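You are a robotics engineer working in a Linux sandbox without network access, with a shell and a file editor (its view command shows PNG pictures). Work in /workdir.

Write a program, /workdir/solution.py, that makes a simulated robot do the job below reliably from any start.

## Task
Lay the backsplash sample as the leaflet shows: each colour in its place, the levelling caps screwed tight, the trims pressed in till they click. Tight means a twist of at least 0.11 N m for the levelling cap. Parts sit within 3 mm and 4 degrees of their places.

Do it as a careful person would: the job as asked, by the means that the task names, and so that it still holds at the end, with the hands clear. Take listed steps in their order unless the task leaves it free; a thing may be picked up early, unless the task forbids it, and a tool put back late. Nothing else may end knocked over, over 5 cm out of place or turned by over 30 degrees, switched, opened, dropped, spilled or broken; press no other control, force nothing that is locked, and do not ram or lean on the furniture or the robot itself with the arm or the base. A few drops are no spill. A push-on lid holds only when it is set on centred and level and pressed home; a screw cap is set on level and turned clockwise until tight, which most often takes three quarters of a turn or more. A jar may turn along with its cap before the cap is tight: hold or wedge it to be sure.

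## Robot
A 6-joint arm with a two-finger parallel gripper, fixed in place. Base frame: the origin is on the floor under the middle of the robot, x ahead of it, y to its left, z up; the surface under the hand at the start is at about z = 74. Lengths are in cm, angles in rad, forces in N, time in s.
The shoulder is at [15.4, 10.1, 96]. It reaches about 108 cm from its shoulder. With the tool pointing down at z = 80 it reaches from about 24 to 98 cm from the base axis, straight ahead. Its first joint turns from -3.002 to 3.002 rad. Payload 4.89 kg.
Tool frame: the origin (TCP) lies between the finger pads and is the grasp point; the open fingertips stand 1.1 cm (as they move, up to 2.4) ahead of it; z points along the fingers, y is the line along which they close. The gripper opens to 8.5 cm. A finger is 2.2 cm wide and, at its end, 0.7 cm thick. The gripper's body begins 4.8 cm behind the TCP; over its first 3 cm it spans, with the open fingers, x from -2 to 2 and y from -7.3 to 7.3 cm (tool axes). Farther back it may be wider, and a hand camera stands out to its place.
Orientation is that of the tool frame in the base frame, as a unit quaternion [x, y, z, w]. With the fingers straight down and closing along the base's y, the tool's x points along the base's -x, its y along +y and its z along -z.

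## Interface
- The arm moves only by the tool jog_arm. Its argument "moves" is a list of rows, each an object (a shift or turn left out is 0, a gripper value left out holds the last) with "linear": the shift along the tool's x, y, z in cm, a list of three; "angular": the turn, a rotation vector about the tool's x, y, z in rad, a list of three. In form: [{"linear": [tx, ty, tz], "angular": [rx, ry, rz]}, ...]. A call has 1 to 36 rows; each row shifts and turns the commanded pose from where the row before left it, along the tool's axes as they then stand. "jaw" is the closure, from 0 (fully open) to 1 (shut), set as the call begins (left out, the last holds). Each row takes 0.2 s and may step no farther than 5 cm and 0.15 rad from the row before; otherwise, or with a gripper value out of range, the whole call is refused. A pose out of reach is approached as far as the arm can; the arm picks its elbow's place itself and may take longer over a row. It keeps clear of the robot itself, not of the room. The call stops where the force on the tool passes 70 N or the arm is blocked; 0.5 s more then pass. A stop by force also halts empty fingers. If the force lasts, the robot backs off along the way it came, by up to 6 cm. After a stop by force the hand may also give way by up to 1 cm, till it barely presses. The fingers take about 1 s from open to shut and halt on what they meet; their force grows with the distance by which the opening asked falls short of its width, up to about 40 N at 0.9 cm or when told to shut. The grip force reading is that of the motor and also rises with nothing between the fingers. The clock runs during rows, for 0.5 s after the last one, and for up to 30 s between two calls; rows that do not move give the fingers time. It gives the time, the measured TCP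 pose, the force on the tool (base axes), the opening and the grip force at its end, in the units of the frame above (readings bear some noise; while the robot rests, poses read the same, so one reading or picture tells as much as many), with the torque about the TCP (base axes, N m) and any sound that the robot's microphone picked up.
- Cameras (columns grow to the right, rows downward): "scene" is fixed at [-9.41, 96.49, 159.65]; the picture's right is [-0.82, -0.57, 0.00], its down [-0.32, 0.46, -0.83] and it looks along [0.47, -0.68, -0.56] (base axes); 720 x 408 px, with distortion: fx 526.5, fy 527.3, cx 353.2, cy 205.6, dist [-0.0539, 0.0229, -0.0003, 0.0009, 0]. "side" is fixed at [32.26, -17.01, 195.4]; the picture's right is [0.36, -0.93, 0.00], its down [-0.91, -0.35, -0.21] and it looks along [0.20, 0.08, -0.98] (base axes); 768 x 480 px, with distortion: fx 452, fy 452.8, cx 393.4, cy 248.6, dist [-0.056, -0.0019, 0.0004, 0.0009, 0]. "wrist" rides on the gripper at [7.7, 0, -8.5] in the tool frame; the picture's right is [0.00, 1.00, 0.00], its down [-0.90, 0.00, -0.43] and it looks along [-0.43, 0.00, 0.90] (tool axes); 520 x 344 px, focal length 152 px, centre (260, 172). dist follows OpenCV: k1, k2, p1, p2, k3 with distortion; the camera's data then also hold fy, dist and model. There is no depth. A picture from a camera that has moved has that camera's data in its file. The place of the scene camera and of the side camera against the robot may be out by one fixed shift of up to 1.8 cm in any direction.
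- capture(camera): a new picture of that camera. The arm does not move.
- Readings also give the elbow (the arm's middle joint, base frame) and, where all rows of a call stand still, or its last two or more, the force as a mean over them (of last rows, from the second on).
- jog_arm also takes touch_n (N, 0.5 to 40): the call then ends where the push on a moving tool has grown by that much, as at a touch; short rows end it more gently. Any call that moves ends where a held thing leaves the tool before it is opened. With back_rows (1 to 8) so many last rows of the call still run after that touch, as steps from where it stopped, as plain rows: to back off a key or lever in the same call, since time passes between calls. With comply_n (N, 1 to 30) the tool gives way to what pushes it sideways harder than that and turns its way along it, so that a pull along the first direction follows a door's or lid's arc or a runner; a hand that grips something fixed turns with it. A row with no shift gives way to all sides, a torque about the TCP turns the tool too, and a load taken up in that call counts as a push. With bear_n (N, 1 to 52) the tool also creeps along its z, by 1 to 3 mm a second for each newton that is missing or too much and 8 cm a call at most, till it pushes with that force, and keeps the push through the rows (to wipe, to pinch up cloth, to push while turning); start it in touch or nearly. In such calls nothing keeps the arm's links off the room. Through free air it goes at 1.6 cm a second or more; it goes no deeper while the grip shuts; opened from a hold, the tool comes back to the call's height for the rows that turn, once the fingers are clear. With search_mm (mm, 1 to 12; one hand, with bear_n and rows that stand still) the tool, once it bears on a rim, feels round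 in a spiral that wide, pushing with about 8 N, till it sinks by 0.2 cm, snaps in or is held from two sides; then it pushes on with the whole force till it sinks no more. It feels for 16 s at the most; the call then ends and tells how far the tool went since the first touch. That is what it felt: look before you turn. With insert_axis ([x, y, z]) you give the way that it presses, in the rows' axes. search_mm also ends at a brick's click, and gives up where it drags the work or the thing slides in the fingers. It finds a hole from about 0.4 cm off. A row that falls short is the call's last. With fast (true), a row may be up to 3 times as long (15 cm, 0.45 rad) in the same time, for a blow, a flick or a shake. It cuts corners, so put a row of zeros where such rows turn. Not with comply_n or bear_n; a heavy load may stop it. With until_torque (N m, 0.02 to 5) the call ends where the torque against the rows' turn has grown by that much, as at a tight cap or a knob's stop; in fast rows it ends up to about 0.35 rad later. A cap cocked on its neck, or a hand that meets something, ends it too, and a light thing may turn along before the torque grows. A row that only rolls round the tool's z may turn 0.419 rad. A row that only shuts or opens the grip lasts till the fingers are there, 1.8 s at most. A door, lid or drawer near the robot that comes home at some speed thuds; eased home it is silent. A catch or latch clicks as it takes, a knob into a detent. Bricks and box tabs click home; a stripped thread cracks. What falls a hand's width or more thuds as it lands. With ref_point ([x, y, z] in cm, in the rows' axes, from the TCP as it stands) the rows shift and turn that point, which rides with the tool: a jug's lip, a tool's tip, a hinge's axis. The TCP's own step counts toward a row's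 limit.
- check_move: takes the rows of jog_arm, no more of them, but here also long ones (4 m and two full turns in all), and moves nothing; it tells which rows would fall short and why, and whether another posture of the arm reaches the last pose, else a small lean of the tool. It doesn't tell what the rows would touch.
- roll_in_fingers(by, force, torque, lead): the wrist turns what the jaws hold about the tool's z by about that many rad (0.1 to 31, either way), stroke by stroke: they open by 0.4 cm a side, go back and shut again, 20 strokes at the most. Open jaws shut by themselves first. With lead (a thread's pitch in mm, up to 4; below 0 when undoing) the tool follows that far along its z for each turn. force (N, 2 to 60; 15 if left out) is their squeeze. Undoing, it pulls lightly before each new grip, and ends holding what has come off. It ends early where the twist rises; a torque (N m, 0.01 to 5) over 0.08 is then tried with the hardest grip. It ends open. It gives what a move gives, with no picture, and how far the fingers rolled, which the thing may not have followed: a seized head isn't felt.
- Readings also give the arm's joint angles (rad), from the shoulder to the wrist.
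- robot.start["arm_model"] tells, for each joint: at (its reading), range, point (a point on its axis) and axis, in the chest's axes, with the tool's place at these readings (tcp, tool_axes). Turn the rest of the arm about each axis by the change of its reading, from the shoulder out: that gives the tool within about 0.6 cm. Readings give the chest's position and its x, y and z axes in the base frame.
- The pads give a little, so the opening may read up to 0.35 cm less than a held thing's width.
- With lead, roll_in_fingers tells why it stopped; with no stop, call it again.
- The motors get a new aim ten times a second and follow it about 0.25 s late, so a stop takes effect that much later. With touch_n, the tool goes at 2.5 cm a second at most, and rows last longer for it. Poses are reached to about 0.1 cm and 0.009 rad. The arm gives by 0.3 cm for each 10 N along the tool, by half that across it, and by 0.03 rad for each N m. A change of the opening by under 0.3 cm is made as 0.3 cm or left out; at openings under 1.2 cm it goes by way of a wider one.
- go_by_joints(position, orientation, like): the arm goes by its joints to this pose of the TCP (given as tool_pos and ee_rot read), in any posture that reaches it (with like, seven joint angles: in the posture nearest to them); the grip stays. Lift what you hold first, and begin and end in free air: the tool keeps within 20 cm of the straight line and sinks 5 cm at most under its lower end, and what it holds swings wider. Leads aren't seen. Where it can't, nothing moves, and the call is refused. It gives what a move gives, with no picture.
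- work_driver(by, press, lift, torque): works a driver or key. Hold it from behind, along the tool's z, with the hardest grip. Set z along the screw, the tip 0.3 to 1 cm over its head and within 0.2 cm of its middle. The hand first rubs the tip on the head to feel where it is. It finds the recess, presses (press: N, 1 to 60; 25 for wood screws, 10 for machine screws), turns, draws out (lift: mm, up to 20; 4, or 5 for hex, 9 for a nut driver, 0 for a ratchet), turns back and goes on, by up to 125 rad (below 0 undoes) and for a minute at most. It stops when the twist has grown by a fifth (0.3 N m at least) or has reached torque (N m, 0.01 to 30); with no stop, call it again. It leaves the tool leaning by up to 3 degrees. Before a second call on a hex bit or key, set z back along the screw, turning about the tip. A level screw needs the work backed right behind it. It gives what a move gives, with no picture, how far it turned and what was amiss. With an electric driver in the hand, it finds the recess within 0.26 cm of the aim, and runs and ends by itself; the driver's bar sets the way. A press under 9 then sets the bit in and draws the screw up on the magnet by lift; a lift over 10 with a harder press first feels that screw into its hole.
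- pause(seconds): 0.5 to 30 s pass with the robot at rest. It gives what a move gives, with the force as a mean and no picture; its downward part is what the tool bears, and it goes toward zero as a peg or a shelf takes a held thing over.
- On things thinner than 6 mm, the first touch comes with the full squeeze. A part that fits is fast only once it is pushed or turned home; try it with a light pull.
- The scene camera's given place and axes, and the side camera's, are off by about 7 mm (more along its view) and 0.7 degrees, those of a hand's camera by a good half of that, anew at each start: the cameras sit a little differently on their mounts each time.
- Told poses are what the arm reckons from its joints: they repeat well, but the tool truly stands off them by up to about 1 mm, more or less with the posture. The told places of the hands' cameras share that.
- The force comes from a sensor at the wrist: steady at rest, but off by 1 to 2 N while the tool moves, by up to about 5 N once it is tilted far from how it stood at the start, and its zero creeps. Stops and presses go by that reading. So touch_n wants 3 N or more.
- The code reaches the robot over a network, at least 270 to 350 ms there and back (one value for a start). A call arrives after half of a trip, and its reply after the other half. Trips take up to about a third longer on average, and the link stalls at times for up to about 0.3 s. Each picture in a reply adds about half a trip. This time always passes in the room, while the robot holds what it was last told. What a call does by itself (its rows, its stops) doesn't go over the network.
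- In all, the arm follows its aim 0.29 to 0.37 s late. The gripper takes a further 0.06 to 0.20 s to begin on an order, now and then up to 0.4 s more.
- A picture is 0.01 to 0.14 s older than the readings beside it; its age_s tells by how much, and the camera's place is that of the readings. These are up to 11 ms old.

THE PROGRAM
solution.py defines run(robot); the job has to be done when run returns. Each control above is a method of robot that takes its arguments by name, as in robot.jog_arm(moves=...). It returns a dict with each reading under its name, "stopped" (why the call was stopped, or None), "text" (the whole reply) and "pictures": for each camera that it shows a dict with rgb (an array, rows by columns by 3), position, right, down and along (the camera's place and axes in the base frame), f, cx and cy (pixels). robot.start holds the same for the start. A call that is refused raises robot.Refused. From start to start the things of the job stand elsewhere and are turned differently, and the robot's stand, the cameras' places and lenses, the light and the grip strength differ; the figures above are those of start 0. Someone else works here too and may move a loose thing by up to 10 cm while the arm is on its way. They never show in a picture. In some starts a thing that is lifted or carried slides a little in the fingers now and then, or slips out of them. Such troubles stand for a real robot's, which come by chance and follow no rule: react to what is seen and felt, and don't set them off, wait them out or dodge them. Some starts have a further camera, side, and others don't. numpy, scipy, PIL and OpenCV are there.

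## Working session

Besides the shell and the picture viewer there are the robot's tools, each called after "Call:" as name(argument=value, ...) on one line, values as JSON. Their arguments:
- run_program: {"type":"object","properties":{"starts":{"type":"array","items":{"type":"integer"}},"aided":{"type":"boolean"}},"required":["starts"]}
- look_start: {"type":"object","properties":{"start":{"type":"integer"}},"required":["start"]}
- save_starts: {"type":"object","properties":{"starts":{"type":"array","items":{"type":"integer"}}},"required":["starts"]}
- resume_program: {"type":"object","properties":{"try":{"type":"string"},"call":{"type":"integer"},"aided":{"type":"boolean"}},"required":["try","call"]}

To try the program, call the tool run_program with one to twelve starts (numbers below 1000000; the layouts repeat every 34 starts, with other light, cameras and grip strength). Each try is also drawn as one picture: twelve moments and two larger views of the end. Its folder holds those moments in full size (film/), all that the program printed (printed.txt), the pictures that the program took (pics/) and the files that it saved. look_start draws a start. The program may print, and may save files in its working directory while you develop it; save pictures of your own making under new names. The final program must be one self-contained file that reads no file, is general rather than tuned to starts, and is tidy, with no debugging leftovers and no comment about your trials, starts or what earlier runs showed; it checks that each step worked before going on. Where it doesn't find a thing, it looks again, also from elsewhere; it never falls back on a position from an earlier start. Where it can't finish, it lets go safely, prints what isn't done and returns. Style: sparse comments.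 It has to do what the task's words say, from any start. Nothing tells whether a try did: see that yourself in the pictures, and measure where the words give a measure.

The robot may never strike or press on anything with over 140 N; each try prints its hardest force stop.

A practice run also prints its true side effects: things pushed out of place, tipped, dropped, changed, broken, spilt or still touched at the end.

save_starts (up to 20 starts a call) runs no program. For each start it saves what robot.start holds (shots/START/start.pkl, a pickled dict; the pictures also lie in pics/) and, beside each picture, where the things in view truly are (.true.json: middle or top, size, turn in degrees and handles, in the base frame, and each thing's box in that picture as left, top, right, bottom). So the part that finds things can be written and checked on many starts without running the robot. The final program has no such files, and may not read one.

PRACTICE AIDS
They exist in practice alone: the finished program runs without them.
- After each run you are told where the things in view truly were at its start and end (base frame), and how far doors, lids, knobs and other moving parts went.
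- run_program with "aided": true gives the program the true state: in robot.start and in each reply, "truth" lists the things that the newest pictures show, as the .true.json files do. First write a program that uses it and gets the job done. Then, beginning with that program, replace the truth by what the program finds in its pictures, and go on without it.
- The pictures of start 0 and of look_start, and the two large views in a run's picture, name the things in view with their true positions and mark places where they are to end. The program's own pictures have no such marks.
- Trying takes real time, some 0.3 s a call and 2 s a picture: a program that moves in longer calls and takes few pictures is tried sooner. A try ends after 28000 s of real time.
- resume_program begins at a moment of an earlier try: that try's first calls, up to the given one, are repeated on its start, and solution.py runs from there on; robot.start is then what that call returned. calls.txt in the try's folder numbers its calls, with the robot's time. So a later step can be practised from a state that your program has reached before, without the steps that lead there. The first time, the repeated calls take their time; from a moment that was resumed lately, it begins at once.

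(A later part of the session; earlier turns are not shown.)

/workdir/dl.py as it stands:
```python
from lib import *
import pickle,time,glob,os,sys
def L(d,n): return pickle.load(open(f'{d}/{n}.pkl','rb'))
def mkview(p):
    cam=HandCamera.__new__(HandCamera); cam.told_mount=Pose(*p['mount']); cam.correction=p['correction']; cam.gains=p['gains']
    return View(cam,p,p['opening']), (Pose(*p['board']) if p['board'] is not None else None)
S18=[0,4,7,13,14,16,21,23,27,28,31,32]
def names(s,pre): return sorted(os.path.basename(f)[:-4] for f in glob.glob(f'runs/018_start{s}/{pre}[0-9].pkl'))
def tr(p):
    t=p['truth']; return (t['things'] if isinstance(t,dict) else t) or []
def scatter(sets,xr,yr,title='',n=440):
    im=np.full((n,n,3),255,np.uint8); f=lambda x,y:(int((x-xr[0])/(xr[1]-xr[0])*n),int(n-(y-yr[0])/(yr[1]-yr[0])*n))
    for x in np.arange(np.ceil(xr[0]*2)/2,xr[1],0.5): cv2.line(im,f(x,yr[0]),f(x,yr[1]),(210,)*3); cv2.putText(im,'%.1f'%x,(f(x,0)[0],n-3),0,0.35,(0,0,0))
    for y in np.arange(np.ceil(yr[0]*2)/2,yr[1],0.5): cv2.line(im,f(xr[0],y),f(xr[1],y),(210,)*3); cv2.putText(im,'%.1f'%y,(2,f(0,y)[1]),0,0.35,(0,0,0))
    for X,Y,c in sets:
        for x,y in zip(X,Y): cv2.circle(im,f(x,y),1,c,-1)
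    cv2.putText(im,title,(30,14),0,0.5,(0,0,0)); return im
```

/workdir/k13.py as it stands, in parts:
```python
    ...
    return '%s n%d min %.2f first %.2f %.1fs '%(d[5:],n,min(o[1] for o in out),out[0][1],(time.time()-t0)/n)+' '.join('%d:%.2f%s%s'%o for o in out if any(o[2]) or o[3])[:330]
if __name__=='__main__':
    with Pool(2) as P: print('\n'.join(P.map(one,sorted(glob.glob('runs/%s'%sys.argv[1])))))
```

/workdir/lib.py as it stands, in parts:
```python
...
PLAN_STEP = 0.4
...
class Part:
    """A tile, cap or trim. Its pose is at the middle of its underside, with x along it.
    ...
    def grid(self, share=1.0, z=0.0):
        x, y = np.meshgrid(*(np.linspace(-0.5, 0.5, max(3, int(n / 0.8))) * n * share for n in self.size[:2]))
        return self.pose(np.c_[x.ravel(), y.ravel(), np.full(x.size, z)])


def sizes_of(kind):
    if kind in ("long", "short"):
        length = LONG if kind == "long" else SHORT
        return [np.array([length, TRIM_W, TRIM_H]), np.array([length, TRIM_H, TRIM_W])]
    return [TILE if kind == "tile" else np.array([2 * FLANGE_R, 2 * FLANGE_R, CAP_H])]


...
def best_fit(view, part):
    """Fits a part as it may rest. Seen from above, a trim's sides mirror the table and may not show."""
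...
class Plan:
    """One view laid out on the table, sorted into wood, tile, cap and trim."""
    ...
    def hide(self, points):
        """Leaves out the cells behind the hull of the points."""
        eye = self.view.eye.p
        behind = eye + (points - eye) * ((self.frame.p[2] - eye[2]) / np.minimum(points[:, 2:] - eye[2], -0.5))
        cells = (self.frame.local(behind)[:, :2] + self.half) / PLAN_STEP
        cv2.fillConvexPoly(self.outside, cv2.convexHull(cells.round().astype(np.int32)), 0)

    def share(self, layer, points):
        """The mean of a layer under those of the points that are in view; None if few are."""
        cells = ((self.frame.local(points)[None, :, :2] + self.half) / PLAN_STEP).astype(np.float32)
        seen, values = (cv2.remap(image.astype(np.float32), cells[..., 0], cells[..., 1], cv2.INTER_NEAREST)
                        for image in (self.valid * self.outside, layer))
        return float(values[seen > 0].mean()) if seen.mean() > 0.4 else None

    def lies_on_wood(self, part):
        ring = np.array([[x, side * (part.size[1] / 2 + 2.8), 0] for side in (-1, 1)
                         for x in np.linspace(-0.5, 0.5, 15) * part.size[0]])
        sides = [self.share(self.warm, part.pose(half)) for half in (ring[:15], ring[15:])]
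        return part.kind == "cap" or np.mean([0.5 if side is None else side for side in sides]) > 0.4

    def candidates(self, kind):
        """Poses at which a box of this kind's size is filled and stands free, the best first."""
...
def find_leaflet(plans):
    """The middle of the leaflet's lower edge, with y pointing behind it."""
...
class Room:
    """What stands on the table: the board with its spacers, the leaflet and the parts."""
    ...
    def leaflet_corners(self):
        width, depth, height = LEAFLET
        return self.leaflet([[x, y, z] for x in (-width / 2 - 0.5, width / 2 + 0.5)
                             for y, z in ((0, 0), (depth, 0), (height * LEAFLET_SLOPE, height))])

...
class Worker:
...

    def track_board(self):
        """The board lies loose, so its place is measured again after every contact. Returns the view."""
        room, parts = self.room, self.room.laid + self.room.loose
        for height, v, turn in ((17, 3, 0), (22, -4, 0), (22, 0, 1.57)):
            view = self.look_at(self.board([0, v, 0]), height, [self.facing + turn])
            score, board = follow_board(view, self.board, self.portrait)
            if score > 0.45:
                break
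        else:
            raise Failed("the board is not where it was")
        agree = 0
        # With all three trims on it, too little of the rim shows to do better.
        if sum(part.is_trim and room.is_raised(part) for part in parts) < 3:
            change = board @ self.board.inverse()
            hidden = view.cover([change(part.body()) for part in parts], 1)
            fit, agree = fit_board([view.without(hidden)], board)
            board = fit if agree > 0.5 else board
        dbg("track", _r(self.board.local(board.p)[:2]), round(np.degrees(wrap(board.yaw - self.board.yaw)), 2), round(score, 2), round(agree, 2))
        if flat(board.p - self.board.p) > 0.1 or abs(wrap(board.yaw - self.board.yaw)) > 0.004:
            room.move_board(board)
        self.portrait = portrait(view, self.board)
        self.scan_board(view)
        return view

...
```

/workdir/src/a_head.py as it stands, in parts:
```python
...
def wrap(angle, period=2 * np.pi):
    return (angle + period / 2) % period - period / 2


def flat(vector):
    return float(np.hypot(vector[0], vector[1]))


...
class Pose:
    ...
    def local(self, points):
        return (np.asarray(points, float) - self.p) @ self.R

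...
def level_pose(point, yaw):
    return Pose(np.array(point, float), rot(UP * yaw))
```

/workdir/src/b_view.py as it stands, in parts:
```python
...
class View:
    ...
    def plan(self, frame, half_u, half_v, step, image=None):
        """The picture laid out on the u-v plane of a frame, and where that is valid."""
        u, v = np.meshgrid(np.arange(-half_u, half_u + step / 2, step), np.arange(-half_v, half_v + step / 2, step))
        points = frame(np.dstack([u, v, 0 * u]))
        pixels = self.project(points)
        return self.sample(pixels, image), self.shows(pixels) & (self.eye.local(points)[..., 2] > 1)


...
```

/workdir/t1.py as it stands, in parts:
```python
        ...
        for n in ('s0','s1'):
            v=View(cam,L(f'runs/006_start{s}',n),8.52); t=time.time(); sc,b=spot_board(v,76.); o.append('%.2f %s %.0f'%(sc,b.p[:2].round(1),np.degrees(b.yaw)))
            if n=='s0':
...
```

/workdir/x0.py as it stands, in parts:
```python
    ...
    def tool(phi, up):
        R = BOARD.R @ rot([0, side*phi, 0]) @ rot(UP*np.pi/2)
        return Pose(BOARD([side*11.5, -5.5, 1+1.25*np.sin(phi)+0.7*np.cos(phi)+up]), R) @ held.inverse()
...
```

```bash
cd /workdir; cp -r src src_027; python3 sum.py 027 > v/sum.txt; cut -c1-600 v/sum.txt
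```

```text
## start3 
 c62 PROBLEM lay_rows the white tile left the fingers c63 LOST tile [36.4, -17.6, 3.9] c75 STRAY white tile p24 at [36.2, -17.9, -1.1] fill 0.97 err [-0.1, 0.0, 0.3] yaw 1 tilt 9/0 s0.1 P2.13/T/31.9/2.03 s0.22 P2.16/T/17.3/2.03 s0.06 P2.16/T/16.6/2.03 c511 END 1489.5 FIN n16 e0.16 y0.2 ['long_trim -0.07 8.83 0.88 0.2 0', 'short_trim -16.38 -0.05 0.88 0.2 0', 'short_trim 16.29 0.04 0.88 0.2 0'] | 
## start8 f-amber s-0.01 P2.16/T/31.5/2.04 s0.11 P2.15/T/16.1/2.05 s0.24 P2.14/T/17.1/2.02 c502 END 1507.6 FIN n16 e0.12 y0.0  | 
## start10 s0.17 P2.16/T/31.1/2.03 s0.19 P2.16/T/16.5/2.05 f-short R-1 s0.05 P2.03/F/55.2/2.04 R-1 R-1 s0.09 P2.15/T/16.7/2.06 c575 END 1625.3 FIN n16 e0.12 y0.4  | 
## start12 
 c160 PROBLEM lay_rows the amber tile left the fingers c161 LOST tile [-10.8, 9.1, 6.2] c173 STRAY amber tile p38 at [-19.1, 9.7, 0.2] fill 0.98 err [0.1, -0.0, -0.1] yaw -0 tilt 22/21 f-amberS f-amber 
 c430 PROBLEM fit_trim the long trim left the fingers c431 LOST long [-0.7, 10.1, 8.7] c443 STRAY long trim p74 at [0.4, 13.3, -0.9] fill 0.96 err [-0.0, -0.1, 0.3] yaw 0 tilt 26/90 f-long R-1 s0.02 P1.99/F/58.0/1.98 R-1 R-1 s0.02 P2.1/T/30.3/2.0 R-1 s0.03 P1.97/F/50.3/2.0 R-1 R-1 s0.5 seat-short*6 P2.12/T/14.6/2.0 
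 c707 PROBLEM fit_trim the short trim left the fingers c708 LOST short [28.6, 18.5, 8.6] c720 STRAY short trim p94 at [29.7, 24.2, -1.4] fill 0.94 err [0.2, -0.1, -0.2] yaw 1 tilt 2/90 R-1 seat-short*4 s-0.03 seat-short*6 P2.13/T/17.4/2.02 c813 END 2222.1 FIN n16 e0.10 y0.1  | 
## start13 
 c118 PROBLEM lay_rows the white tile left the fingers c119 LOST tile [14.8, 1.9, 6.4] c131 STRAY white tile p32 at [21.8, 0.3, -0.1] fill 0.99 err [-0.1, -0.0, 0.3] yaw 1 tilt 20/15 f-whiteS c152 STRAY white tile p37 at [27.0, -0.1, -1.1] fill 0.99 err [-0.2, 0.0, 0.3] yaw -1 tilt 1/0 
 c160 PROBLEM lay_rows the white tile left the fingers c161 LOST tile [15.8, 2.6, 6.1] c173 STRAY white tile p43 at [21.4, 0.9, 0.1] fill 0.98 err [-0.2, -0.0, 0.3] yaw -0 tilt 19/16 f-whiteS c194 STRAY white tile p48 at [27.0, -0.1, -1.1] fill 0.99 err [-0.2, 0.0, 0.4] yaw -0 tilt 3/0 f-amber s0.27 P2.14/T/31.1/2.02 R-1 s0.12 P2.13/T/15.1/2.03 f-short R1 s0.23 P2.16/T/17.8/2.04 c622 END 1800.3 FIN n16 e0.14 y0.2  | 
## start17 
 c62 PROBLEM lay_rows the white tile left the fingers c63 LOST tile [8.7, -4.0, 6.1] c75 STRAY white tile p24 at [13.4, -5.8, 0.8] fill 0.91 err [-0.1, -0.0, 0.2] yaw 0 tilt 3/0 f-whiteS 
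 c96 PROBLEM lay_rows the white tile left the fingers c97 LOST tile [12.4, -5.5, 6.2] c109 STRAY white tile p31 at [19.2, -7.1, 0.4] fill 0.98 err [-0.2, -0.0, 0.1] yaw 0 tilt 22/19 f-whiteS f-teal f-white s0.05 P2.15/T/31.5/2.04 R1 s0.17 P2.02/F/52.6/2.04 R1 R1 s0.11 P2.15/T/16.1/2.04 s0.06 P2.17/T/16.8/2.03 c650 END 1801.0 FIN n16 e0.11 y0.0 ['long_trim -0.03 8.92 0.89 -0.0 0', 'short_trim 16.37 0.01 0.89 -0.0 0', 'short_trim -16.33 0.12 0.89 -0.0 0'] | 
## start19 
 c85 PROBLEM lay_rows the teal tile left the fingers c86 LOST tile [10.6, -0.0, 5.9] c98 STRAY teal tile p27 at [10.6, -0.5, 0.9] fill 0.99 err [0.2, -0.0, 0.1] yaw -0 tilt 6/5 f-tealS c119 STRAY teal tile p32 at [9.0, -18.0, -1.5] fill 0.98 err [0.1, -0.1, 0.1] yaw 0 tilt 2/0 f-teal 
 c261 PROBLEM lay_rows the teal tile left the fingers c262 LOST tile [-28.4, -6.7, 6.2] c274 STRAY teal tile p55 at [-33.2, -7.2, -1.4] fill 0.96 err [0.2, 0.0, 0.1] yaw 0 tilt 2/0 f-amber 
 c333 PROBLEM lay_rows the white tile left the fingers c334 LOST tile [-7.8, 0.1, 6.3] c346 STRAY white tile p68 at [-13.5, 3.9, 1.7] fill 0.98 err [-0.0, -0.1, 0.2] yaw -1 tilt 3/0 f-whiteS s0.12 P2.18/T/24.2/2.06 R-1 s0.12 P2.04/F/56.9/2.04 R-1 R-1 s0.16 P2.16/T/15.2/2.05 c633 track [0.01, -0.03] 0.32 0.85 0.82 R-1 s0.17 P2.15/T/16.9/2.06 c693 END 1921.3 FIN n16 e0.14 y0.2  | 
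## start20 f-amber c417 STRAY long trim p76 at [1.1, 17.5, -0.7] fill 0.93 err [0.1, -0.1, -0.0] yaw -0 tilt 4/0 c425 STRAY long trim p80 at [1.1, 17.7, -0.4] fill 0.57 err [0.2, 0.0, 0.3] yaw -0 tilt 3/0 f-longS c440 STRAY long trim p84 at [-1.3, 14.9, -0.5] fill 0.91 err [0.3, -0.1, 0.2] yaw -1 tilt 3/0 f-longS s0.11 P2.15/T/29.3/2.04 R-1 s0.1 P2.17/T/15.7/2.04 R-1 s0.2 P2.16/T/15.6/2.05 c594 END 1688.0 FIN n16 e0.10 y0.1 ['long_trim -0.07 8.81 0.9 0.1 0', 'short_trim 16.28 -0.01 0.9 0.1 0', 'short_trim -16.39 -0.06 0.9 0.1 0'] | 
## start22 seat-tile*2 seat-tile*2 c204 pushed (1, 1) 1 1.28 0.56 True c272 STRAY teal tile p54 at [-33.8, -26.6, -1.5] fill 0.94 err [-0.0, 0.2, 0.0] yaw -0 tilt 3/0 f-amber c323 track [-0.04, 0.01] -0.34 0.89 0.69 c344 track [0.0, 0.0] -0.12 0.94 0.58 c356 pushed (1, -1) 1 1.14 0.78 True c377 pushed (1, -1) 1 0.66 0.75 True srch-0.04 s0.08 P2.18/T/21.2/2.06 R-1 s-0.04 P2.03/F/51.7/2.03 R-1 R-1 seat-short*4 s-0.25 P2.14/T/15.2/2.04 seat-short*4 s-0.11 seat-short*6 
 c692 PROBLEM fit_trim the short trim does not go down into its groove c701 track [-0.01, -0.07] 0.37 0.96 0.82 c709 STRAY short trim p94 at [24.0, 0.2, -0.6] fill 0.75 err [0.2, 0.0, 0.2] yaw -0 tilt 4/0 seat-short*4 s-0.19 P2.14/T/17.3/2.05 c766 END 2056.1 FIN n16 e0.22 y1.3  | 
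## start24 
 c81 PROBLEM lay_rows the teal tile is not between the fingers c94 STRAY teal tile p27 at [26.4, -12.4, -1.5] fill 0.98 err [0.1, -0.0, -0.0] yaw -1 tilt 1/0 s0.11 P2.1/T/31.3/2.03 R1 s0.24 P2.11/T/17.8/2.01 R-1 s-0.04 P2.0/F/56.2/1.99 R-1 R-1 s0.08 P2.11/T/18.0/1.98 c610 END 1697.0 FIN n16 e0.18 y0.1  | 
## start26 
 c158 PROBLEM lay_rows the amber tile is not between the fingers c171 STRAY amber tile p38 at [-32.9, 6.6, -1.4] fill 0.98 err [0.1, 0.1, 0.1] yaw -1 tilt 2/0 s0.1 P2.18/T/31.6/2.07 R-1 s0.73 seat-short*5 
 c486 PROBLEM fit_trim the trim is not in its groove c499 STRAY short trim p75 at [-16.4, -0.5, 1.1] fill 0.75 err [0.0, 0.2, 0.0] yaw -0 tilt 8/2 f-shortS s0.15 P2.19/T/17.5/2.09 s0.64 seat-short*6 
 c582 PROBLEM fit_trim the short trim does not go down into its groove c599 STRAY short trim p84 at [24.2, -0.5, -0.6] fill 0.76 err [0.0, -0.2, 0.2] yaw 1 tilt 3/0 s0.53 seat-short*6 
 c643 PROBLEM fit_trim the trim is not in its groove c656 STRAY short trim p90 at [16.8, -0.3, 1.1] fill 0.83 err [0.4, -0.2, 0.0] yaw -2 tilt 32/2 f-shortS s0.19 P2.19/T/17.4/2.06 c714 END 1951.5 FIN n16 e0.15 y0.1  | 
## start29 seat-tile*2 
 c86 PROBLEM lay_rows the teal tile is not between the fingers c99 STRAY teal tile p27 at [15.5, -22.2, -1.5] fill 0.99 err [0.1, -0.0, -0.0] yaw 1 tilt 2/0 f-cap s0.2 P2.14/T/31.6/2.01 R-1 s0.68 seat-short*6 P2.26/F/54.2/2.27 
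 c520 PROBLEM fit_trim the short trim does not go down c533 STRAY short trim p78 at [-16.4, -0.5, 1.0] fill 0.74 err [0.1, 0.1, -0.0] yaw 1 tilt 5/178 f-shortS s0.72 seat-short*6 P2.28/F/54.2/2.28 
 c600 PROBLEM fit_trim the short trim does not go down c613 STRAY short trim p85 at [-16.5, -0.4, 0.9] fill 0.75 err [0.1, 0.1, -0.1] yaw 1 tilt 11/178 f-shortS s-0.05 P2.0/F/54.4/2.01 R-1 R-1 s0.01 P2.13/T/14.7/2.04 R1 s0.2 P2.12/T/16.5/2.02 c780 END 2064.7 FIN n16 e0.11 y0.1  | 
```

```bash
cd /workdir && for s in 26 29; do grep -n -B7 -A3 -E "^slid 0\.(73|68)" runs/027_start$s/log.txt | cut -c1-190 | sed 's/stopped in row \([0-9]*\): the force on the tool changed.*/STOP\1/'; done; grep -n -B7 -A2 -E "^slid 0\.24" runs/027_start8/log.txt | cut -c1-190 | sed 's/stopped in row \([0-9]*\): the force on the tool changed.*/STOP\1/'
```

```text
624-  c457 t1401 go<bring p [32.16, 55.19, 81.44] y0.789 F [0.3, 0.0, -0.3] T [0.01, 0.06, 0.01] op 1.40/40  
625-  c458 t1403 bring<seat_trim p [32.16, 55.2, 81.45] y0.789 F [0.2, -0.3, -0.3] T [0.05, 0.03, 0.0] op 1.40/40  
626-  c459 t1404 touch<seat_trim p [32.3, 55.22, 80.58] y0.789 F [1.1, -0.2, -0.9] T [0.04, 0.19, 0.0] op 1.40/40  
627-  c460 t1407 touch<sink p [32.17, 55.22, 79.66] y0.787 F [0.5, -0.1, 0.2] T [0.09, 0.06, -0.03] op 1.40/40 STOP11
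628-seat short 0 0.01 F [0.3, -0.1, 0.5] spot [-0.3, 2.6] Tz -3.0
629-  c461 t1409 seat_trim<fit_trim p [32.16, 55.25, 79.72] y0.789 F [0.6, -0.1, -0.6] T [0.03, 0.1, -0.01] op 1.40/40  
630-  c462 t1411 touch<seat_trim p [32.33, 55.39, 79.63] y0.787 F [-0.1, 0.7, -0.3] T [0.07, 0.04, -0.02] op 1.40/39 STOP5
631:slid 0.73 [-0.3, 1.0, 0.0]
632-  c463 t1413 touch<seat_trim p [32.21, 55.21, 79.79] y0.786 F [0.4, 0.9, 2.9] T [-0.06, 0.2, 0.0] op 1.40/40  
633-  c464 t1414 touch<sink p [32.18, 55.22, 79.69] y0.789 F [-1.6, 2.4, 0.2] T [0.0, 0.26, -0.03] op 1.40/40 STOP4
634-  c465 t1417 seat<seat_trim p [32.17, 55.24, 79.65] y0.789 F [0.2, 1.0, 4.4] T [-0.13, 0.31, 0.01] op 1.40/40  
644-  c478 t1436 go<bring p [61.82, 16.35, 81.56] y0.002 F [-0.2, 0.2, -1.4] T [-0.05, -0.05, 0.03] op 1.39/31  
645-  c479 t1438 bring<seat_trim p [61.82, 16.35, 81.56] y0.002 F [-0.3, 0.3, -1.3] T [-0.06, -0.05, 0.02] op 1.39/31  
646-  c480 t1439 touch<seat_trim p [62.01, 16.35, 80.72] y0.002 F [0.2, 0.6, -1.1] T [-0.04, 0.0, 0.03] op 1.39/31  
647-  c481 t1442 touch<sink p [61.97, 16.38, 79.8] y0.006 F [-0.7, 0.6, 0.1] T [0.0, 0.03, 0.02] op 1.39/31 STOP10
648-seat short 0 0.02 F [-0.4, 0.3, 1.4] spot [-3.1, 2.4] Tz 0.0
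649-  c482 t1444 seat_trim<fit_trim p [61.98, 16.37, 79.88] y0.006 F [0.7, 2.7, -2.4] T [0.03, 0.03, 0.16] op 1.39/31  
650-  c483 t1446 touch<seat_trim p [62.15, 16.4, 79.82] y0.004 F [-0.3, 1.3, -0.9] T [-0.01, -0.06, 0.07] op 1.39/30 STOP5
651:slid 0.68 [0.0, 1.0, 0.4]
652-  c484 t1447 touch<seat_trim p [61.96, 16.34, 79.97] y0.006 F [2.2, 0.3, 2.4] T [0.0, 0.18, 0.03] op 1.39/31  
653-  c485 t1449 touch<sink p [61.93, 16.35, 79.87] y0.008 F [0.0, 1.3, -0.5] T [-0.04, 0.02, 0.08] op 1.39/30 STOP4
654-  c486 t1451 seat<seat_trim p [61.93, 16.35, 79.9] y0.004 F [-1.0, 0.9, 6.6] T [-0.06, 0.25, 0.16] op 1.39/31  
630-  c468 t1430 go<bring p [48.17, 39.21, 81.56] y0.786 F [0.4, 0.7, 0.1] T [-0.09, 0.08, 0.01] op 1.41/40  
631-  c469 t1432 bring<seat_trim p [48.17, 39.21, 81.56] y0.786 F [0.5, 0.6, -0.2] T [-0.09, 0.1, 0.0] op 1.41/39  
632-  c470 t1434 touch<seat_trim p [48.24, 39.32, 80.78] y0.786 F [0.8, 0.2, -0.4] T [-0.01, 0.12, 0.02] op 1.41/39  
633-  c471 t1437 touch<sink p [48.25, 39.3, 79.77] y0.786 F [0.5, 0.5, 1.1] T [-0.12, 0.13, 0.01] op 1.41/38 STOP10
634-seat short 0 -0.03 F [-0.1, -0.1, 1.3] spot [-1.9, 0.1] Tz 1.0
635-  c472 t1439 seat_trim<fit_trim p [48.24, 39.29, 79.8] y0.786 F [0.8, 0.5, -0.5] T [-0.07, 0.12, 0.01] op 1.41/39  
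636-  c473 t1442 touch<seat_trim p [48.69, 39.75, 79.78] y0.786 F [1.1, 2.6, -1.1] T [0.01, -0.01, 0.0] op 1.41/39 STOP10
637:slid 0.24 [0.6, 2.0, -0.9]
638-  c474 t1443 touch<seat_trim p [48.63, 39.68, 79.93] y0.781 F [3.4, 4.9, 1.4] T [0.01, 0.01, -0.1] op 1.41/39  
639-  c475 t1445 touch<sink p [48.65, 39.73, 79.76] y0.786 F [4.1, 3.8, -0.9] T [0.06, -0.08, 0.03] op 1.41/39 STOP5
```

```bash
cd /workdir && grep -E "^(pushed|tile \(1, -?1\)|track|top|seat tile [1-9])" runs/027_start22/log.txt | cut -c1-70 | awk '{printf "%s | ", $0} NR%3==0{print ""}' | sed -n 6,32p; grep FINAL runs/027_start22/log.txt | grep tile
```

```text
top 0 1 1.04 | track [-0.03, 0.0] -0.17 0.9 0.8 | top -1 1 1.03 | 
track [0.03, -0.01] -0.04 0.83 0.79 | top 1 1 1.04 | track [0.01, -0.0] 0.0 0.87 0.77 | 
tile (1, 1) amber 0 0.82 [-0.02, 1.28] -0.1 | pushed (0, 1) 1 0.77 -0.01 False | pushed (-1, 1) 1 1.48 -0.07 False | 
pushed (1, 1) 1 1.28 0.56 True | pushed (-1, 0) 0 0.22 0.13 False | pushed (-1, 1) 0 0.52 0.06 False | 
pushed (1, 1) 0 -0.02 0.16 False | track [0.01, -0.02] -0.04 0.71 0.8 | tile (1, 1) amber 0 0.94 [-0.07, 0.5] -0.2 | 
pushed (1, 1) 1 0.5 0.05 False | pushed (-1, 1) 0 0.29 0.14 False | track [0.0, 0.01] 0.03 0.93 0.76 | 
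tile (1, 1) amber 0 0.96 [-0.08, 0.07] 0.3 | pushed (-1, 1) 0 0.31 0.1 False | track [-0.03, 0.02] -0.01 0.94 0.87 | 
tile (1, 1) amber 0 0.94 [-0.1, 0.16] 0.2 | track [-0.03, 0.01] 0.04 0.98 0.88 | tile (1, 1) amber 0 0.95 [-0.09, 0.16] 0.1 | 
top 0 -1 1.03 | track [0.0, -0.02] -0.08 0.89 0.74 | tile (1, 1) amber 0 0.96 [-0.06, 0.11] 0.3 | 
top -1 -1 1.03 | track [-0.04, 0.01] -0.34 0.89 0.69 | tile (1, 1) amber 0 0.98 [-0.13, -0.0] -0.2 | 
top 1 -1 1.03 | track [0.0, 0.0] -0.12 0.94 0.58 | tile (1, 1) amber 0 0.94 [-0.1, -0.09] -0.2 | 
tile (1, -1) white 0 0.81 [0.15, -1.14] -0.0 | pushed (0, -1) 1 0.49 0.14 True | pushed (-1, -1) 1 1.26 0.1 False | 
pushed (1, -1) 1 1.14 0.78 True | pushed (-1, 1) 0 0.31 0.13 False | pushed (-1, -1) 0 0.38 0.08 False | 
pushed (1, -1) 0 0.15 0.06 False | track [0.01, -0.0] 0.07 0.81 0.72 | tile (1, 1) amber 0 0.95 [-0.1, -0.06] -0.4 | 
tile (1, -1) white 0 0.93 [-0.1, -0.66] 0.1 | pushed (1, -1) 1 0.66 0.75 True | pushed (-1, 1) 0 0.31 0.04 False | 
track [0.02, -0.03] 0.26 0.95 0.71 | tile (1, 1) amber 0 0.88 [-0.08, -0.11] -0.1 | tile (1, -1) white 0 0.94 [-0.07, -0.47] -0.3 | 
pushed (1, -1) 1 0.47 0.08 False | track [0.01, 0.03] -0.15 0.92 0.77 | tile (1, 1) amber 0 0.92 [-0.09, -0.11] -0.2 | 
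tile (1, -1) white 0 0.94 [-0.04, 0.04] 0.0 | track [0.02, 0.04] -0.14 0.98 0.79 | track [0.01, 0.06] -0.09 0.9 0.77 | 
track [-0.05, 0.01] -0.12 0.9 0.79 | track [-0.07, 0.05] -0.19 0.92 0.79 | track [-0.09, -0.03] -0.17 0.92 0.74 | 
track [-0.1, 0.0] 0.12 0.87 0.85 | track [0.01, 0.01] 0.07 0.9 0.81 | track [-0.04, 0.08] -0.24 0.85 0.85 | 
track [-0.01, -0.07] 0.37 0.96 0.82 | track [0.0, 0.0] 0.0 0.91 0 | track [0.0, 0.0] 0.0 0.97 0 | 
FINAL tealbacksplash_tile 0.12 -5.36 0.5 -0.3 0
FINAL whitebacksplash_tile 10.52 -5.41 0.5 -0.3 0
FINAL amberbacksplash_tile -10.38 -5.31 0.5 -0.3 0
FINAL whitebacksplash_tile -10.35 0.09 0.5 -1.3 0
FINAL amberbacksplash_tile 0.15 0.04 0.5 -0.3 0
FINAL tealbacksplash_tile -10.33 5.39 0.5 -0.3 0
FINAL amberbacksplash_tile 10.57 5.39 0.5 -0.3 0
FINAL tealbacksplash_tile 10.55 -0.01 0.5 -0.3 0
FINAL whitebacksplash_tile 0.17 5.44 0.5 -0.3 0
```

```bash
cd /workdir && grep FINAL runs/027_start22/log.txt | grep -v tile; grep FINAL runs/027_start24/log.txt | cut -c7-; grep -E "^(tile|pushed)" runs/027_start24/log.txt | tail -22 | awk '{printf "%s | ", $0} NR%3==0{print ""}'; grep -E "^  c(40[0-9]|41[0-9]) PIC|^STRAY|^fetch" runs/027_start20/log.txt | cut -c1-100
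```

```text
FINAL levelling_cap -4.97 -2.74 2.3 -23.3 0
FINAL levelling_cap -4.94 2.66 2.3 10.7 0
FINAL levelling_cap 5.43 -2.79 2.3 52.7 0
FINAL levelling_cap 5.46 2.61 2.3 -56.3 0
FINAL long_trim 0.29 8.84 0.8 -0.3 0
FINAL short_trim 16.55 -0.14 0.8 -0.3 0
FINAL short_trim -16.15 0.02 0.8 -0.3 0
tealbacksplash_tile -10.42 5.43 0.5 0.1 0
whitebacksplash_tile 10.4 -5.62 0.5 0.1 0
amberbacksplash_tile 10.48 5.38 0.5 0.1 0
whitebacksplash_tile -10.51 -0.07 0.5 0.1 0
amberbacksplash_tile -10.5 -5.57 0.5 0.1 0
tealbacksplash_tile 0.0 -5.54 0.5 0.1 0
amberbacksplash_tile -0.11 -0.04 0.5 0.1 0
tealbacksplash_tile 10.39 -0.02 0.5 0.1 0
whitebacksplash_tile -0.02 5.46 0.5 0.1 0
levelling_cap -5.22 2.65 2.3 32.1 0
levelling_cap 5.19 -2.73 2.3 -51.9 0
levelling_cap 5.18 2.67 2.3 -86.9 0
levelling_cap -5.21 -2.75 2.3 23.1 0
long_trim -0.03 8.76 0.8 0.1 0
short_trim -16.41 -0.08 0.8 0.1 0
short_trim 16.29 -0.01 0.8 0.1 0
tile (1, 0) teal 0 0.89 [0.06, 0.12] 0.2 | tile (0, 1) white 0 0.83 [0.02, 0.14] 0.1 | tile (-1, 1) teal 0 0.98 [-0.1, 0.24] -0.2 | 
tile (1, 1) amber 0 0.99 [0.19, 0.04] -0.5 | tile (0, -1) teal 0 1.0 [0.04, -0.49] -0.1 | tile (-1, -1) amber 0 0.93 [-0.18, -1.11] -0.5 | 
tile (1, -1) white 0 0.93 [0.09, -1.17] -0.3 | pushed (-1, 1) 1 0.24 0.07 False | pushed (0, -1) 1 0.49 0.13 False | 
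pushed (-1, -1) 1 1.11 0.07 False | pushed (1, -1) 1 1.17 0.17 False | pushed (-1, -1) 0 0.18 0.04 False | 
pushed (1, -1) 0 0.09 0.07 False | tile (0, 0) amber 0 1.0 [-0.0, 0.01] -0.1 | tile (-1, 0) white 0 0.93 [-0.07, 0.12] -0.0 | 
tile (1, 0) teal 0 0.91 [0.04, 0.1] -0.3 | tile (0, 1) white 0 0.84 [0.03, 0.01] -0.1 | tile (-1, 1) teal 0 0.98 [-0.07, 0.19] -0.1 | 
tile (1, 1) amber 0 0.99 [0.15, 0.0] -0.5 | tile (0, -1) teal 0 1.0 [0.04, -0.05] 0.1 | tile (-1, -1) amber 0 0.98 [-0.01, -0.01] -0.2 | 
tile (1, -1) white 0 0.93 [0.04, -0.12] 0.0 | fetch amber tile False None
  c401 PIC p68 _look4<look_at
  c403 PIC p69 _look4<look_at
  c405 PIC p70 _look4<look_at
  c407 PIC p71 _look4<look_at
  c409 PIC p72 _look4<look_at
  c411 PIC p73 _look4<look_at
  c413 PIC p74 _look4<look_at
  c415 PIC p75 _look4<look_at
  c417 PIC p76 _look4<look_at
STRAY long trim p76 at [1.1, 17.5, -0.7] fill 0.93 err [0.1, -0.1, -0.0] yaw -0 tilt 4/0
  c419 PIC p77 _look4<look_at
STRAY long trim p80 at [1.1, 17.7, -0.4] fill 0.57 err [0.2, 0.0, 0.3] yaw -0 tilt 3/0
fetch long trim True (-1.38, 3.1, [6.5, 0.0, 1.9])
STRAY long trim p84 at [-1.3, 14.9, -0.5] fill 0.91 err [0.3, -0.1, 0.2] yaw -1 tilt 3/0
fetch long trim True (0.31, 3.7, [6.5, -0.1, 0.9])
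```

```bash
cd /workdir && cat > k14.py <<'E'
import glob,sys,numpy as np
U=[];V=[]
for d in sorted(glob.glob('runs/%s_start*'%sys.argv[1])):
    R=[l.split() for l in open(d+'/log.txt') if l.startswith('FINAL')]
    C=np.array([[float(x) for x in w[2:4]] for w in R if 'cap' in w[1]])
    if len(C)!=4: continue
    c=C.mean(0); yaw=np.radians(np.median([float(w[5]) for w in R if 'trim' in w[1]])); u_=[];v_=[]
    for w in R:
        if 'tile' in w[1]:
            u,v=np.array([[np.cos(yaw),np.sin(yaw)],[-np.sin(yaw),np.cos(yaw)]])@(np.array([float(x) for x in w[2:4]])-c); i,j=round(u/10.4),round(v/5.4)
            if i: u_.append((u-i*10.4)*i)
            if j: v_.append((v-j*5.4)*j)
    U+=u_;V+=v_; print(d[9:],np.round(c,2),'u %.2f..%.2f v %.2f..%.2f'%(min(u_),max(u_),min(v_),max(v_)),end=' | ')
print('\nu',np.mean(U).round(3),np.std(U).round(3),'v',np.mean(V).round(3),np.std(V).round(3))
E
python3 k14.py 027; python3 - <<'E'
from dl import *
d='runs/027_start20'; ims=[]
for n in ('p70','p71','p72'):
    p=L(d,n); print(n,p['who'][2]); v,b=mkview(p); ims.append(np.clip(v.rgb*130,0,255).astype(np.uint8)[:260,40:480,::-1])
cv2.imwrite('v/s.png',np.hstack(ims))
E
```

```text
start10 [ 0.02 -0.08] u -0.05..0.06 v -0.05..0.15 | start12 [-0.04 -0.01] u -0.01..0.10 v -0.00..0.10 | start13 [0.08 0.01] u -0.00..0.10 v -0.10..0.10 | start17 [-0.03  0.02] u -0.10..0.10 v -0.11..0.10 | start19 [-0.04 -0.18] u -0.00..0.10 v 0.00..0.11 | start20 [-0.05 -0.03] u -0.00..0.06 v -0.03..0.12 | start22 [ 0.24 -0.07] u -0.10..0.20 v -0.11..0.11 | start24 [-0.01 -0.04] u -0.00..0.10 v 0.00..0.20 | start26 [-0.01 -0.01] u 0.03..0.10 v -0.06..0.15 | start29 [ 0.01 -0.05] u -0.00..0.10 v -0.09..0.10 | start3 [-0.01 -0.04] u -0.04..0.18 v -0.07..0.16 | start8 [ 0.01 -0.06] u -0.02..0.12 v -0.08..0.10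 | 
u 0.041 0.065 v 0.027 0.074
p70 locate
p71 tour
p72 tour
```

View /workdir/v/s.png

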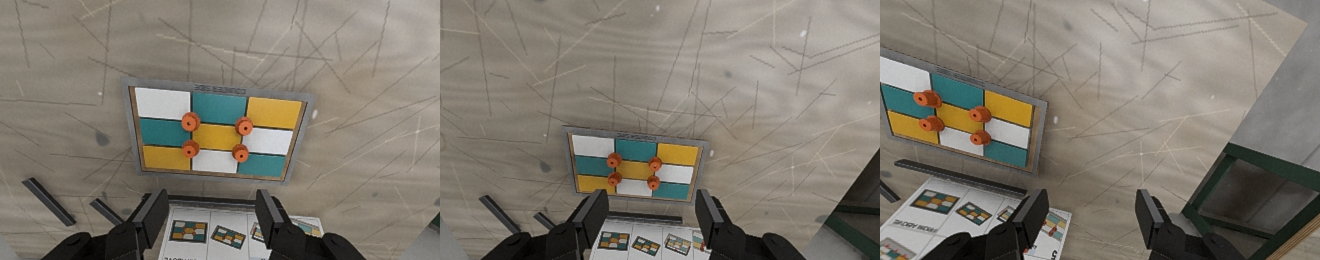

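```bash
cd /workdir && grep "^board" runs/027_start20/log.txt | cut -c1-200; python3 - <<'E'
from dl import *
d='runs/027_start20'
V=[]
for k in range(1,15):
    p=L(d,'p%d'%k); p['correction']=L(d,'p15')['correction']; p['gains']=L(d,'p15')['gains']; V.append(mkview(p)[0])
b=mkview(L(d,'p15'))[1]; plans=[Plan(v,b) for v in V]; sc,leaf=find_leaflet(plans); room=Room(b); room.leaflet=leaf
print(sc,b.local(leaf.p),np.degrees(leaf.yaw-b.yaw))
T=Part('long',sizes_of('long')[0],level_pose([57.3,55.9,74],np.radians(-45)))
for k,pl in enumerate(plans):
    pl.hide(room.leaflet_corners())
    c=[q for q in pl.candidates('long')][:1]
    o=''
    if c:
        part,agree,ends=best_fit(pl.view,Part('long',T.size,c[0])); o=(np.round(T.pose.local(part.pose.p),1).tolist(),round(agree,2),ends,pl.lies_on_wood(part))
    part,agree,ends=best_fit(pl.view,T)
    print(k+1,np.round(b.local(pl.view.tool.p)).tolist(),pl.share(pl.maps['long'],T.grid(0.8)),o,'| truth-seeded',round(agree,2),ends,np.round(T.pose.local(part.pose.p),1).tolist())
ims=[]
for k in (9,10):
    pl=plans[k]; ims.append(np.hstack([np.clip(pl.view.plan(pl.frame,*pl.half,PLAN_STEP)[0]*130,0,255).astype(np.uint8)[...,::-1],cv2.cvtColor((pl.maps['long']*pl.valid*pl.outside*200+50*(1-pl.outside)).astype(np.uint8),cv2.COLOR_GRAY2BGR)]))
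cv2.imwrite('v/s.png',cv2.resize(np.vstack(ims),None,fx=1.7,fy=1.7))
E
```

```text
board [44.21, 44.23, 75.9] -0.787 leaflet [-10.3, 18.6, -2.0] ['t6', 't8', 'a8', 'a8', 'w7', 'c7', 'c7', 'c9', 't4', 'w5', 'w5', 'a4', 'c4', 's3', 's4']
0.7577213048934937 [-10.33518952  18.56603352  -2.        ] -7.999999999999998
1 [0.0, -1.0, 22.0] None  | truth-seeded 0.85 0 [0.0, 0.1, 0.0]
2 [0.0, -4.0, 16.0] None  | truth-seeded 0.0 0 [-0.0, -0.2, 0.0]
3 [6.0, -1.0, 20.0] None  | truth-seeded 0.93 1 [-0.1, -0.2, 0.0]
4 [8.0, -1.0, 9.0] None  | truth-seeded 0.81 0 [0.1, 0.4, 0.0]
5 [-8.0, -1.0, 9.0] None  | truth-seeded 0.87 1 [0.3, -0.0, 0.0]
6 [-6.0, -1.0, 20.0] None  | truth-seeded 0.89 0 [0.0, -0.2, 0.0]
7 [-12.0, -14.0, 33.0] None  | truth-seeded 0.86 2 [0.5, 0.7, 0.0]
8 [-38.0, -10.0, 33.0] None  | truth-seeded 0.9 2 [-0.1, -0.3, 0.0]
9 [-35.0, 12.0, 33.0] None  | truth-seeded 0.94 2 [-0.1, 0.1, 0.0]
10 [-8.0, 8.0, 33.0] None  | truth-seeded 0.97 2 [0.1, -0.1, 0.0]
11 [16.0, 8.0, 33.0] None  | truth-seeded 1.0 2 [0.1, -0.1, 0.0]
12 [38.0, 16.0, 33.0] 0.6229103207588196 ([64.2, -7.2, -0.1], np.float64(0.37), np.int64(0), np.True_) | truth-seeded 0.97 2 [0.5, -0.2, 0.0]
13 [40.0, -8.0, 33.0] None  | truth-seeded 1.0 2 [0.0, -0.1, 0.0]
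14 [14.0, -14.0, 33.0] None  | truth-seeded 0.95 2 [-0.1, 0.6, 0.0]
```

View /workdir/v/s.png

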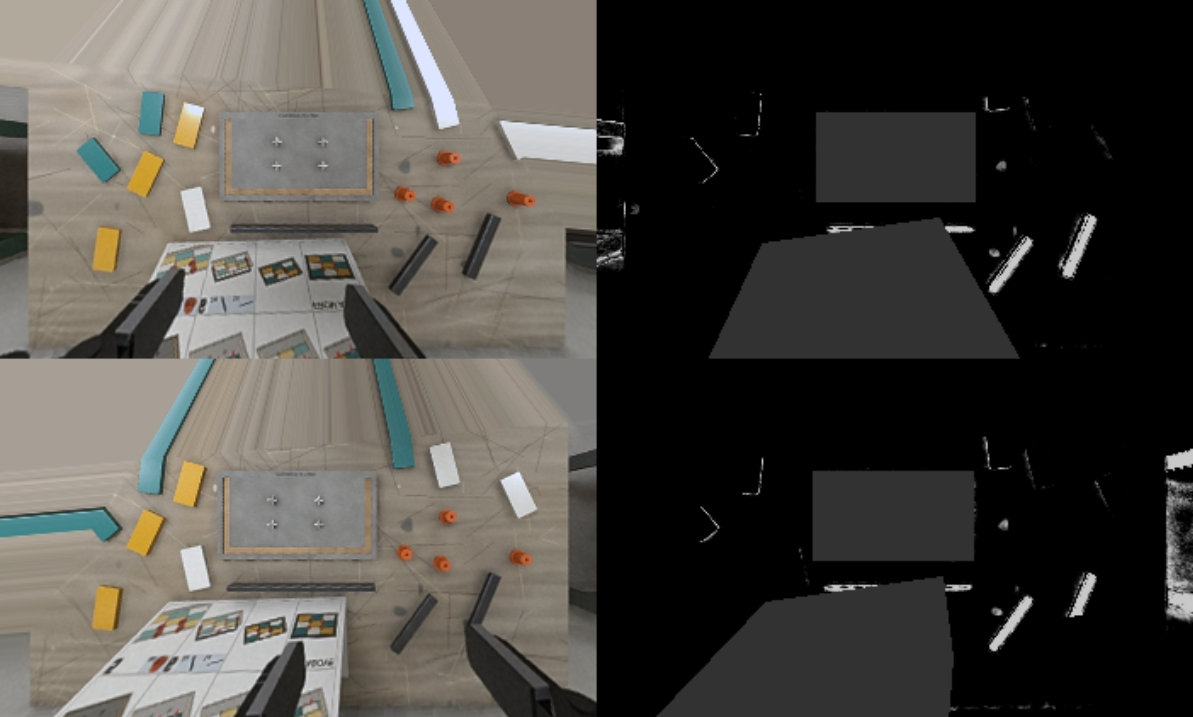

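```bash
cd /workdir && cat > k15.py <<'E'
from dl import *
from multiprocessing import Pool
def survey(d):
    P=[]
    for k in range(40):
        p=L(d,'p%d'%k)
        if 'track_board' in p['who']: break
        P.append(p)
    q=p; V=[]
    for p in P[-14:]:
        p['correction']=q['correction']; p['gains']=q['gains']; V.append(mkview(p)[0])
    return V,mkview(q)[1]
def one(d):
    V,b=survey(d); plans=[Plan(v,b) for v in V]; o=d[5:]; res=[]
    for mode in (0,1):
        if mode:
            for pl in plans: pl.warm=np.maximum(pl.warm,pl.maps['long'])
        sc,leaf=find_leaflet(plans); res.append(leaf)
        o+=' %.2f %s %.0f'%(sc,np.round(b.local(leaf.p)[:2],1).tolist(),np.degrees(wrap(leaf.yaw-b.yaw)))
    fr=level_pose(res[1].p,b.yaw); best=max(V,key=lambda v:v.plan(fr,26,5,0.5)[1].sum()-0.01*flat(v.eye.p-fr.p))
    im=np.clip(best.plan(fr,28,7,0.2)[0]*130,0,255).astype(np.uint8)[...,::-1].copy()
    for leaf,c in zip(res,((0,0,255),(0,255,0))):
        q=((fr.local(leaf([[-21,0,0],[21,0,0]]))[:,:2]+[28,7])/0.2).astype(int); cv2.line(im,tuple(q[0].tolist()),tuple(q[1].tolist()),c)
    cv2.putText(im,d.split('start')[1],(2,12),0,0.4,(255,0,0))
    return o,im
if __name__=='__main__':
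    ds=[d for d in sorted(glob.glob('runs/%s'%sys.argv[1])) if not d.endswith('026_start25')]
    with Pool(2) as P: R=P.map(one,ds)
    print(' | '.join(r[0][9:] for r in R)); ims=[r[1] for r in R]; ims+=[ims[0]*0]*(-len(ims)%4)
    cv2.imwrite('v/s.png',np.vstack([np.hstack(ims[i:i+4]) for i in range(0,len(ims),4)]))
E
python3 k15.py '02[0267]_*'
```

```text
multiprocessing.pool.RemoteTraceback: 
"""
Traceback (most recent call last):
  File "/workdir/k15.py", line 14, in one
    V,b=survey(d); plans=[Plan(v,b) for v in V]; o=d[5:]; res=[]
        ~~~~~~^^^
  File "/workdir/k15.py", line 6, in survey
    p=L(d,'p%d'%k)
  File "/workdir/dl.py", line 3, in L
    def L(d,n): return pickle.load(open(f'{d}/{n}.pkl','rb'))
                                   ~~~~^^^^^^^^^^^^^^^^^^^^^
FileNotFoundError: [Errno 2] No such file or directory: 'runs/020_start0/p33.pkl'
"""

The above exception was the direct cause of the following exception:

Traceback (most recent call last):
  File "/workdir/k15.py", line 28, in <module>
    with Pool(2) as P: R=P.map(one,ds)
                         ~~~~~^^^^^^^^
FileNotFoundError: [Errno 2] No such file or directory: 'runs/020_start0/p33.pkl'
```

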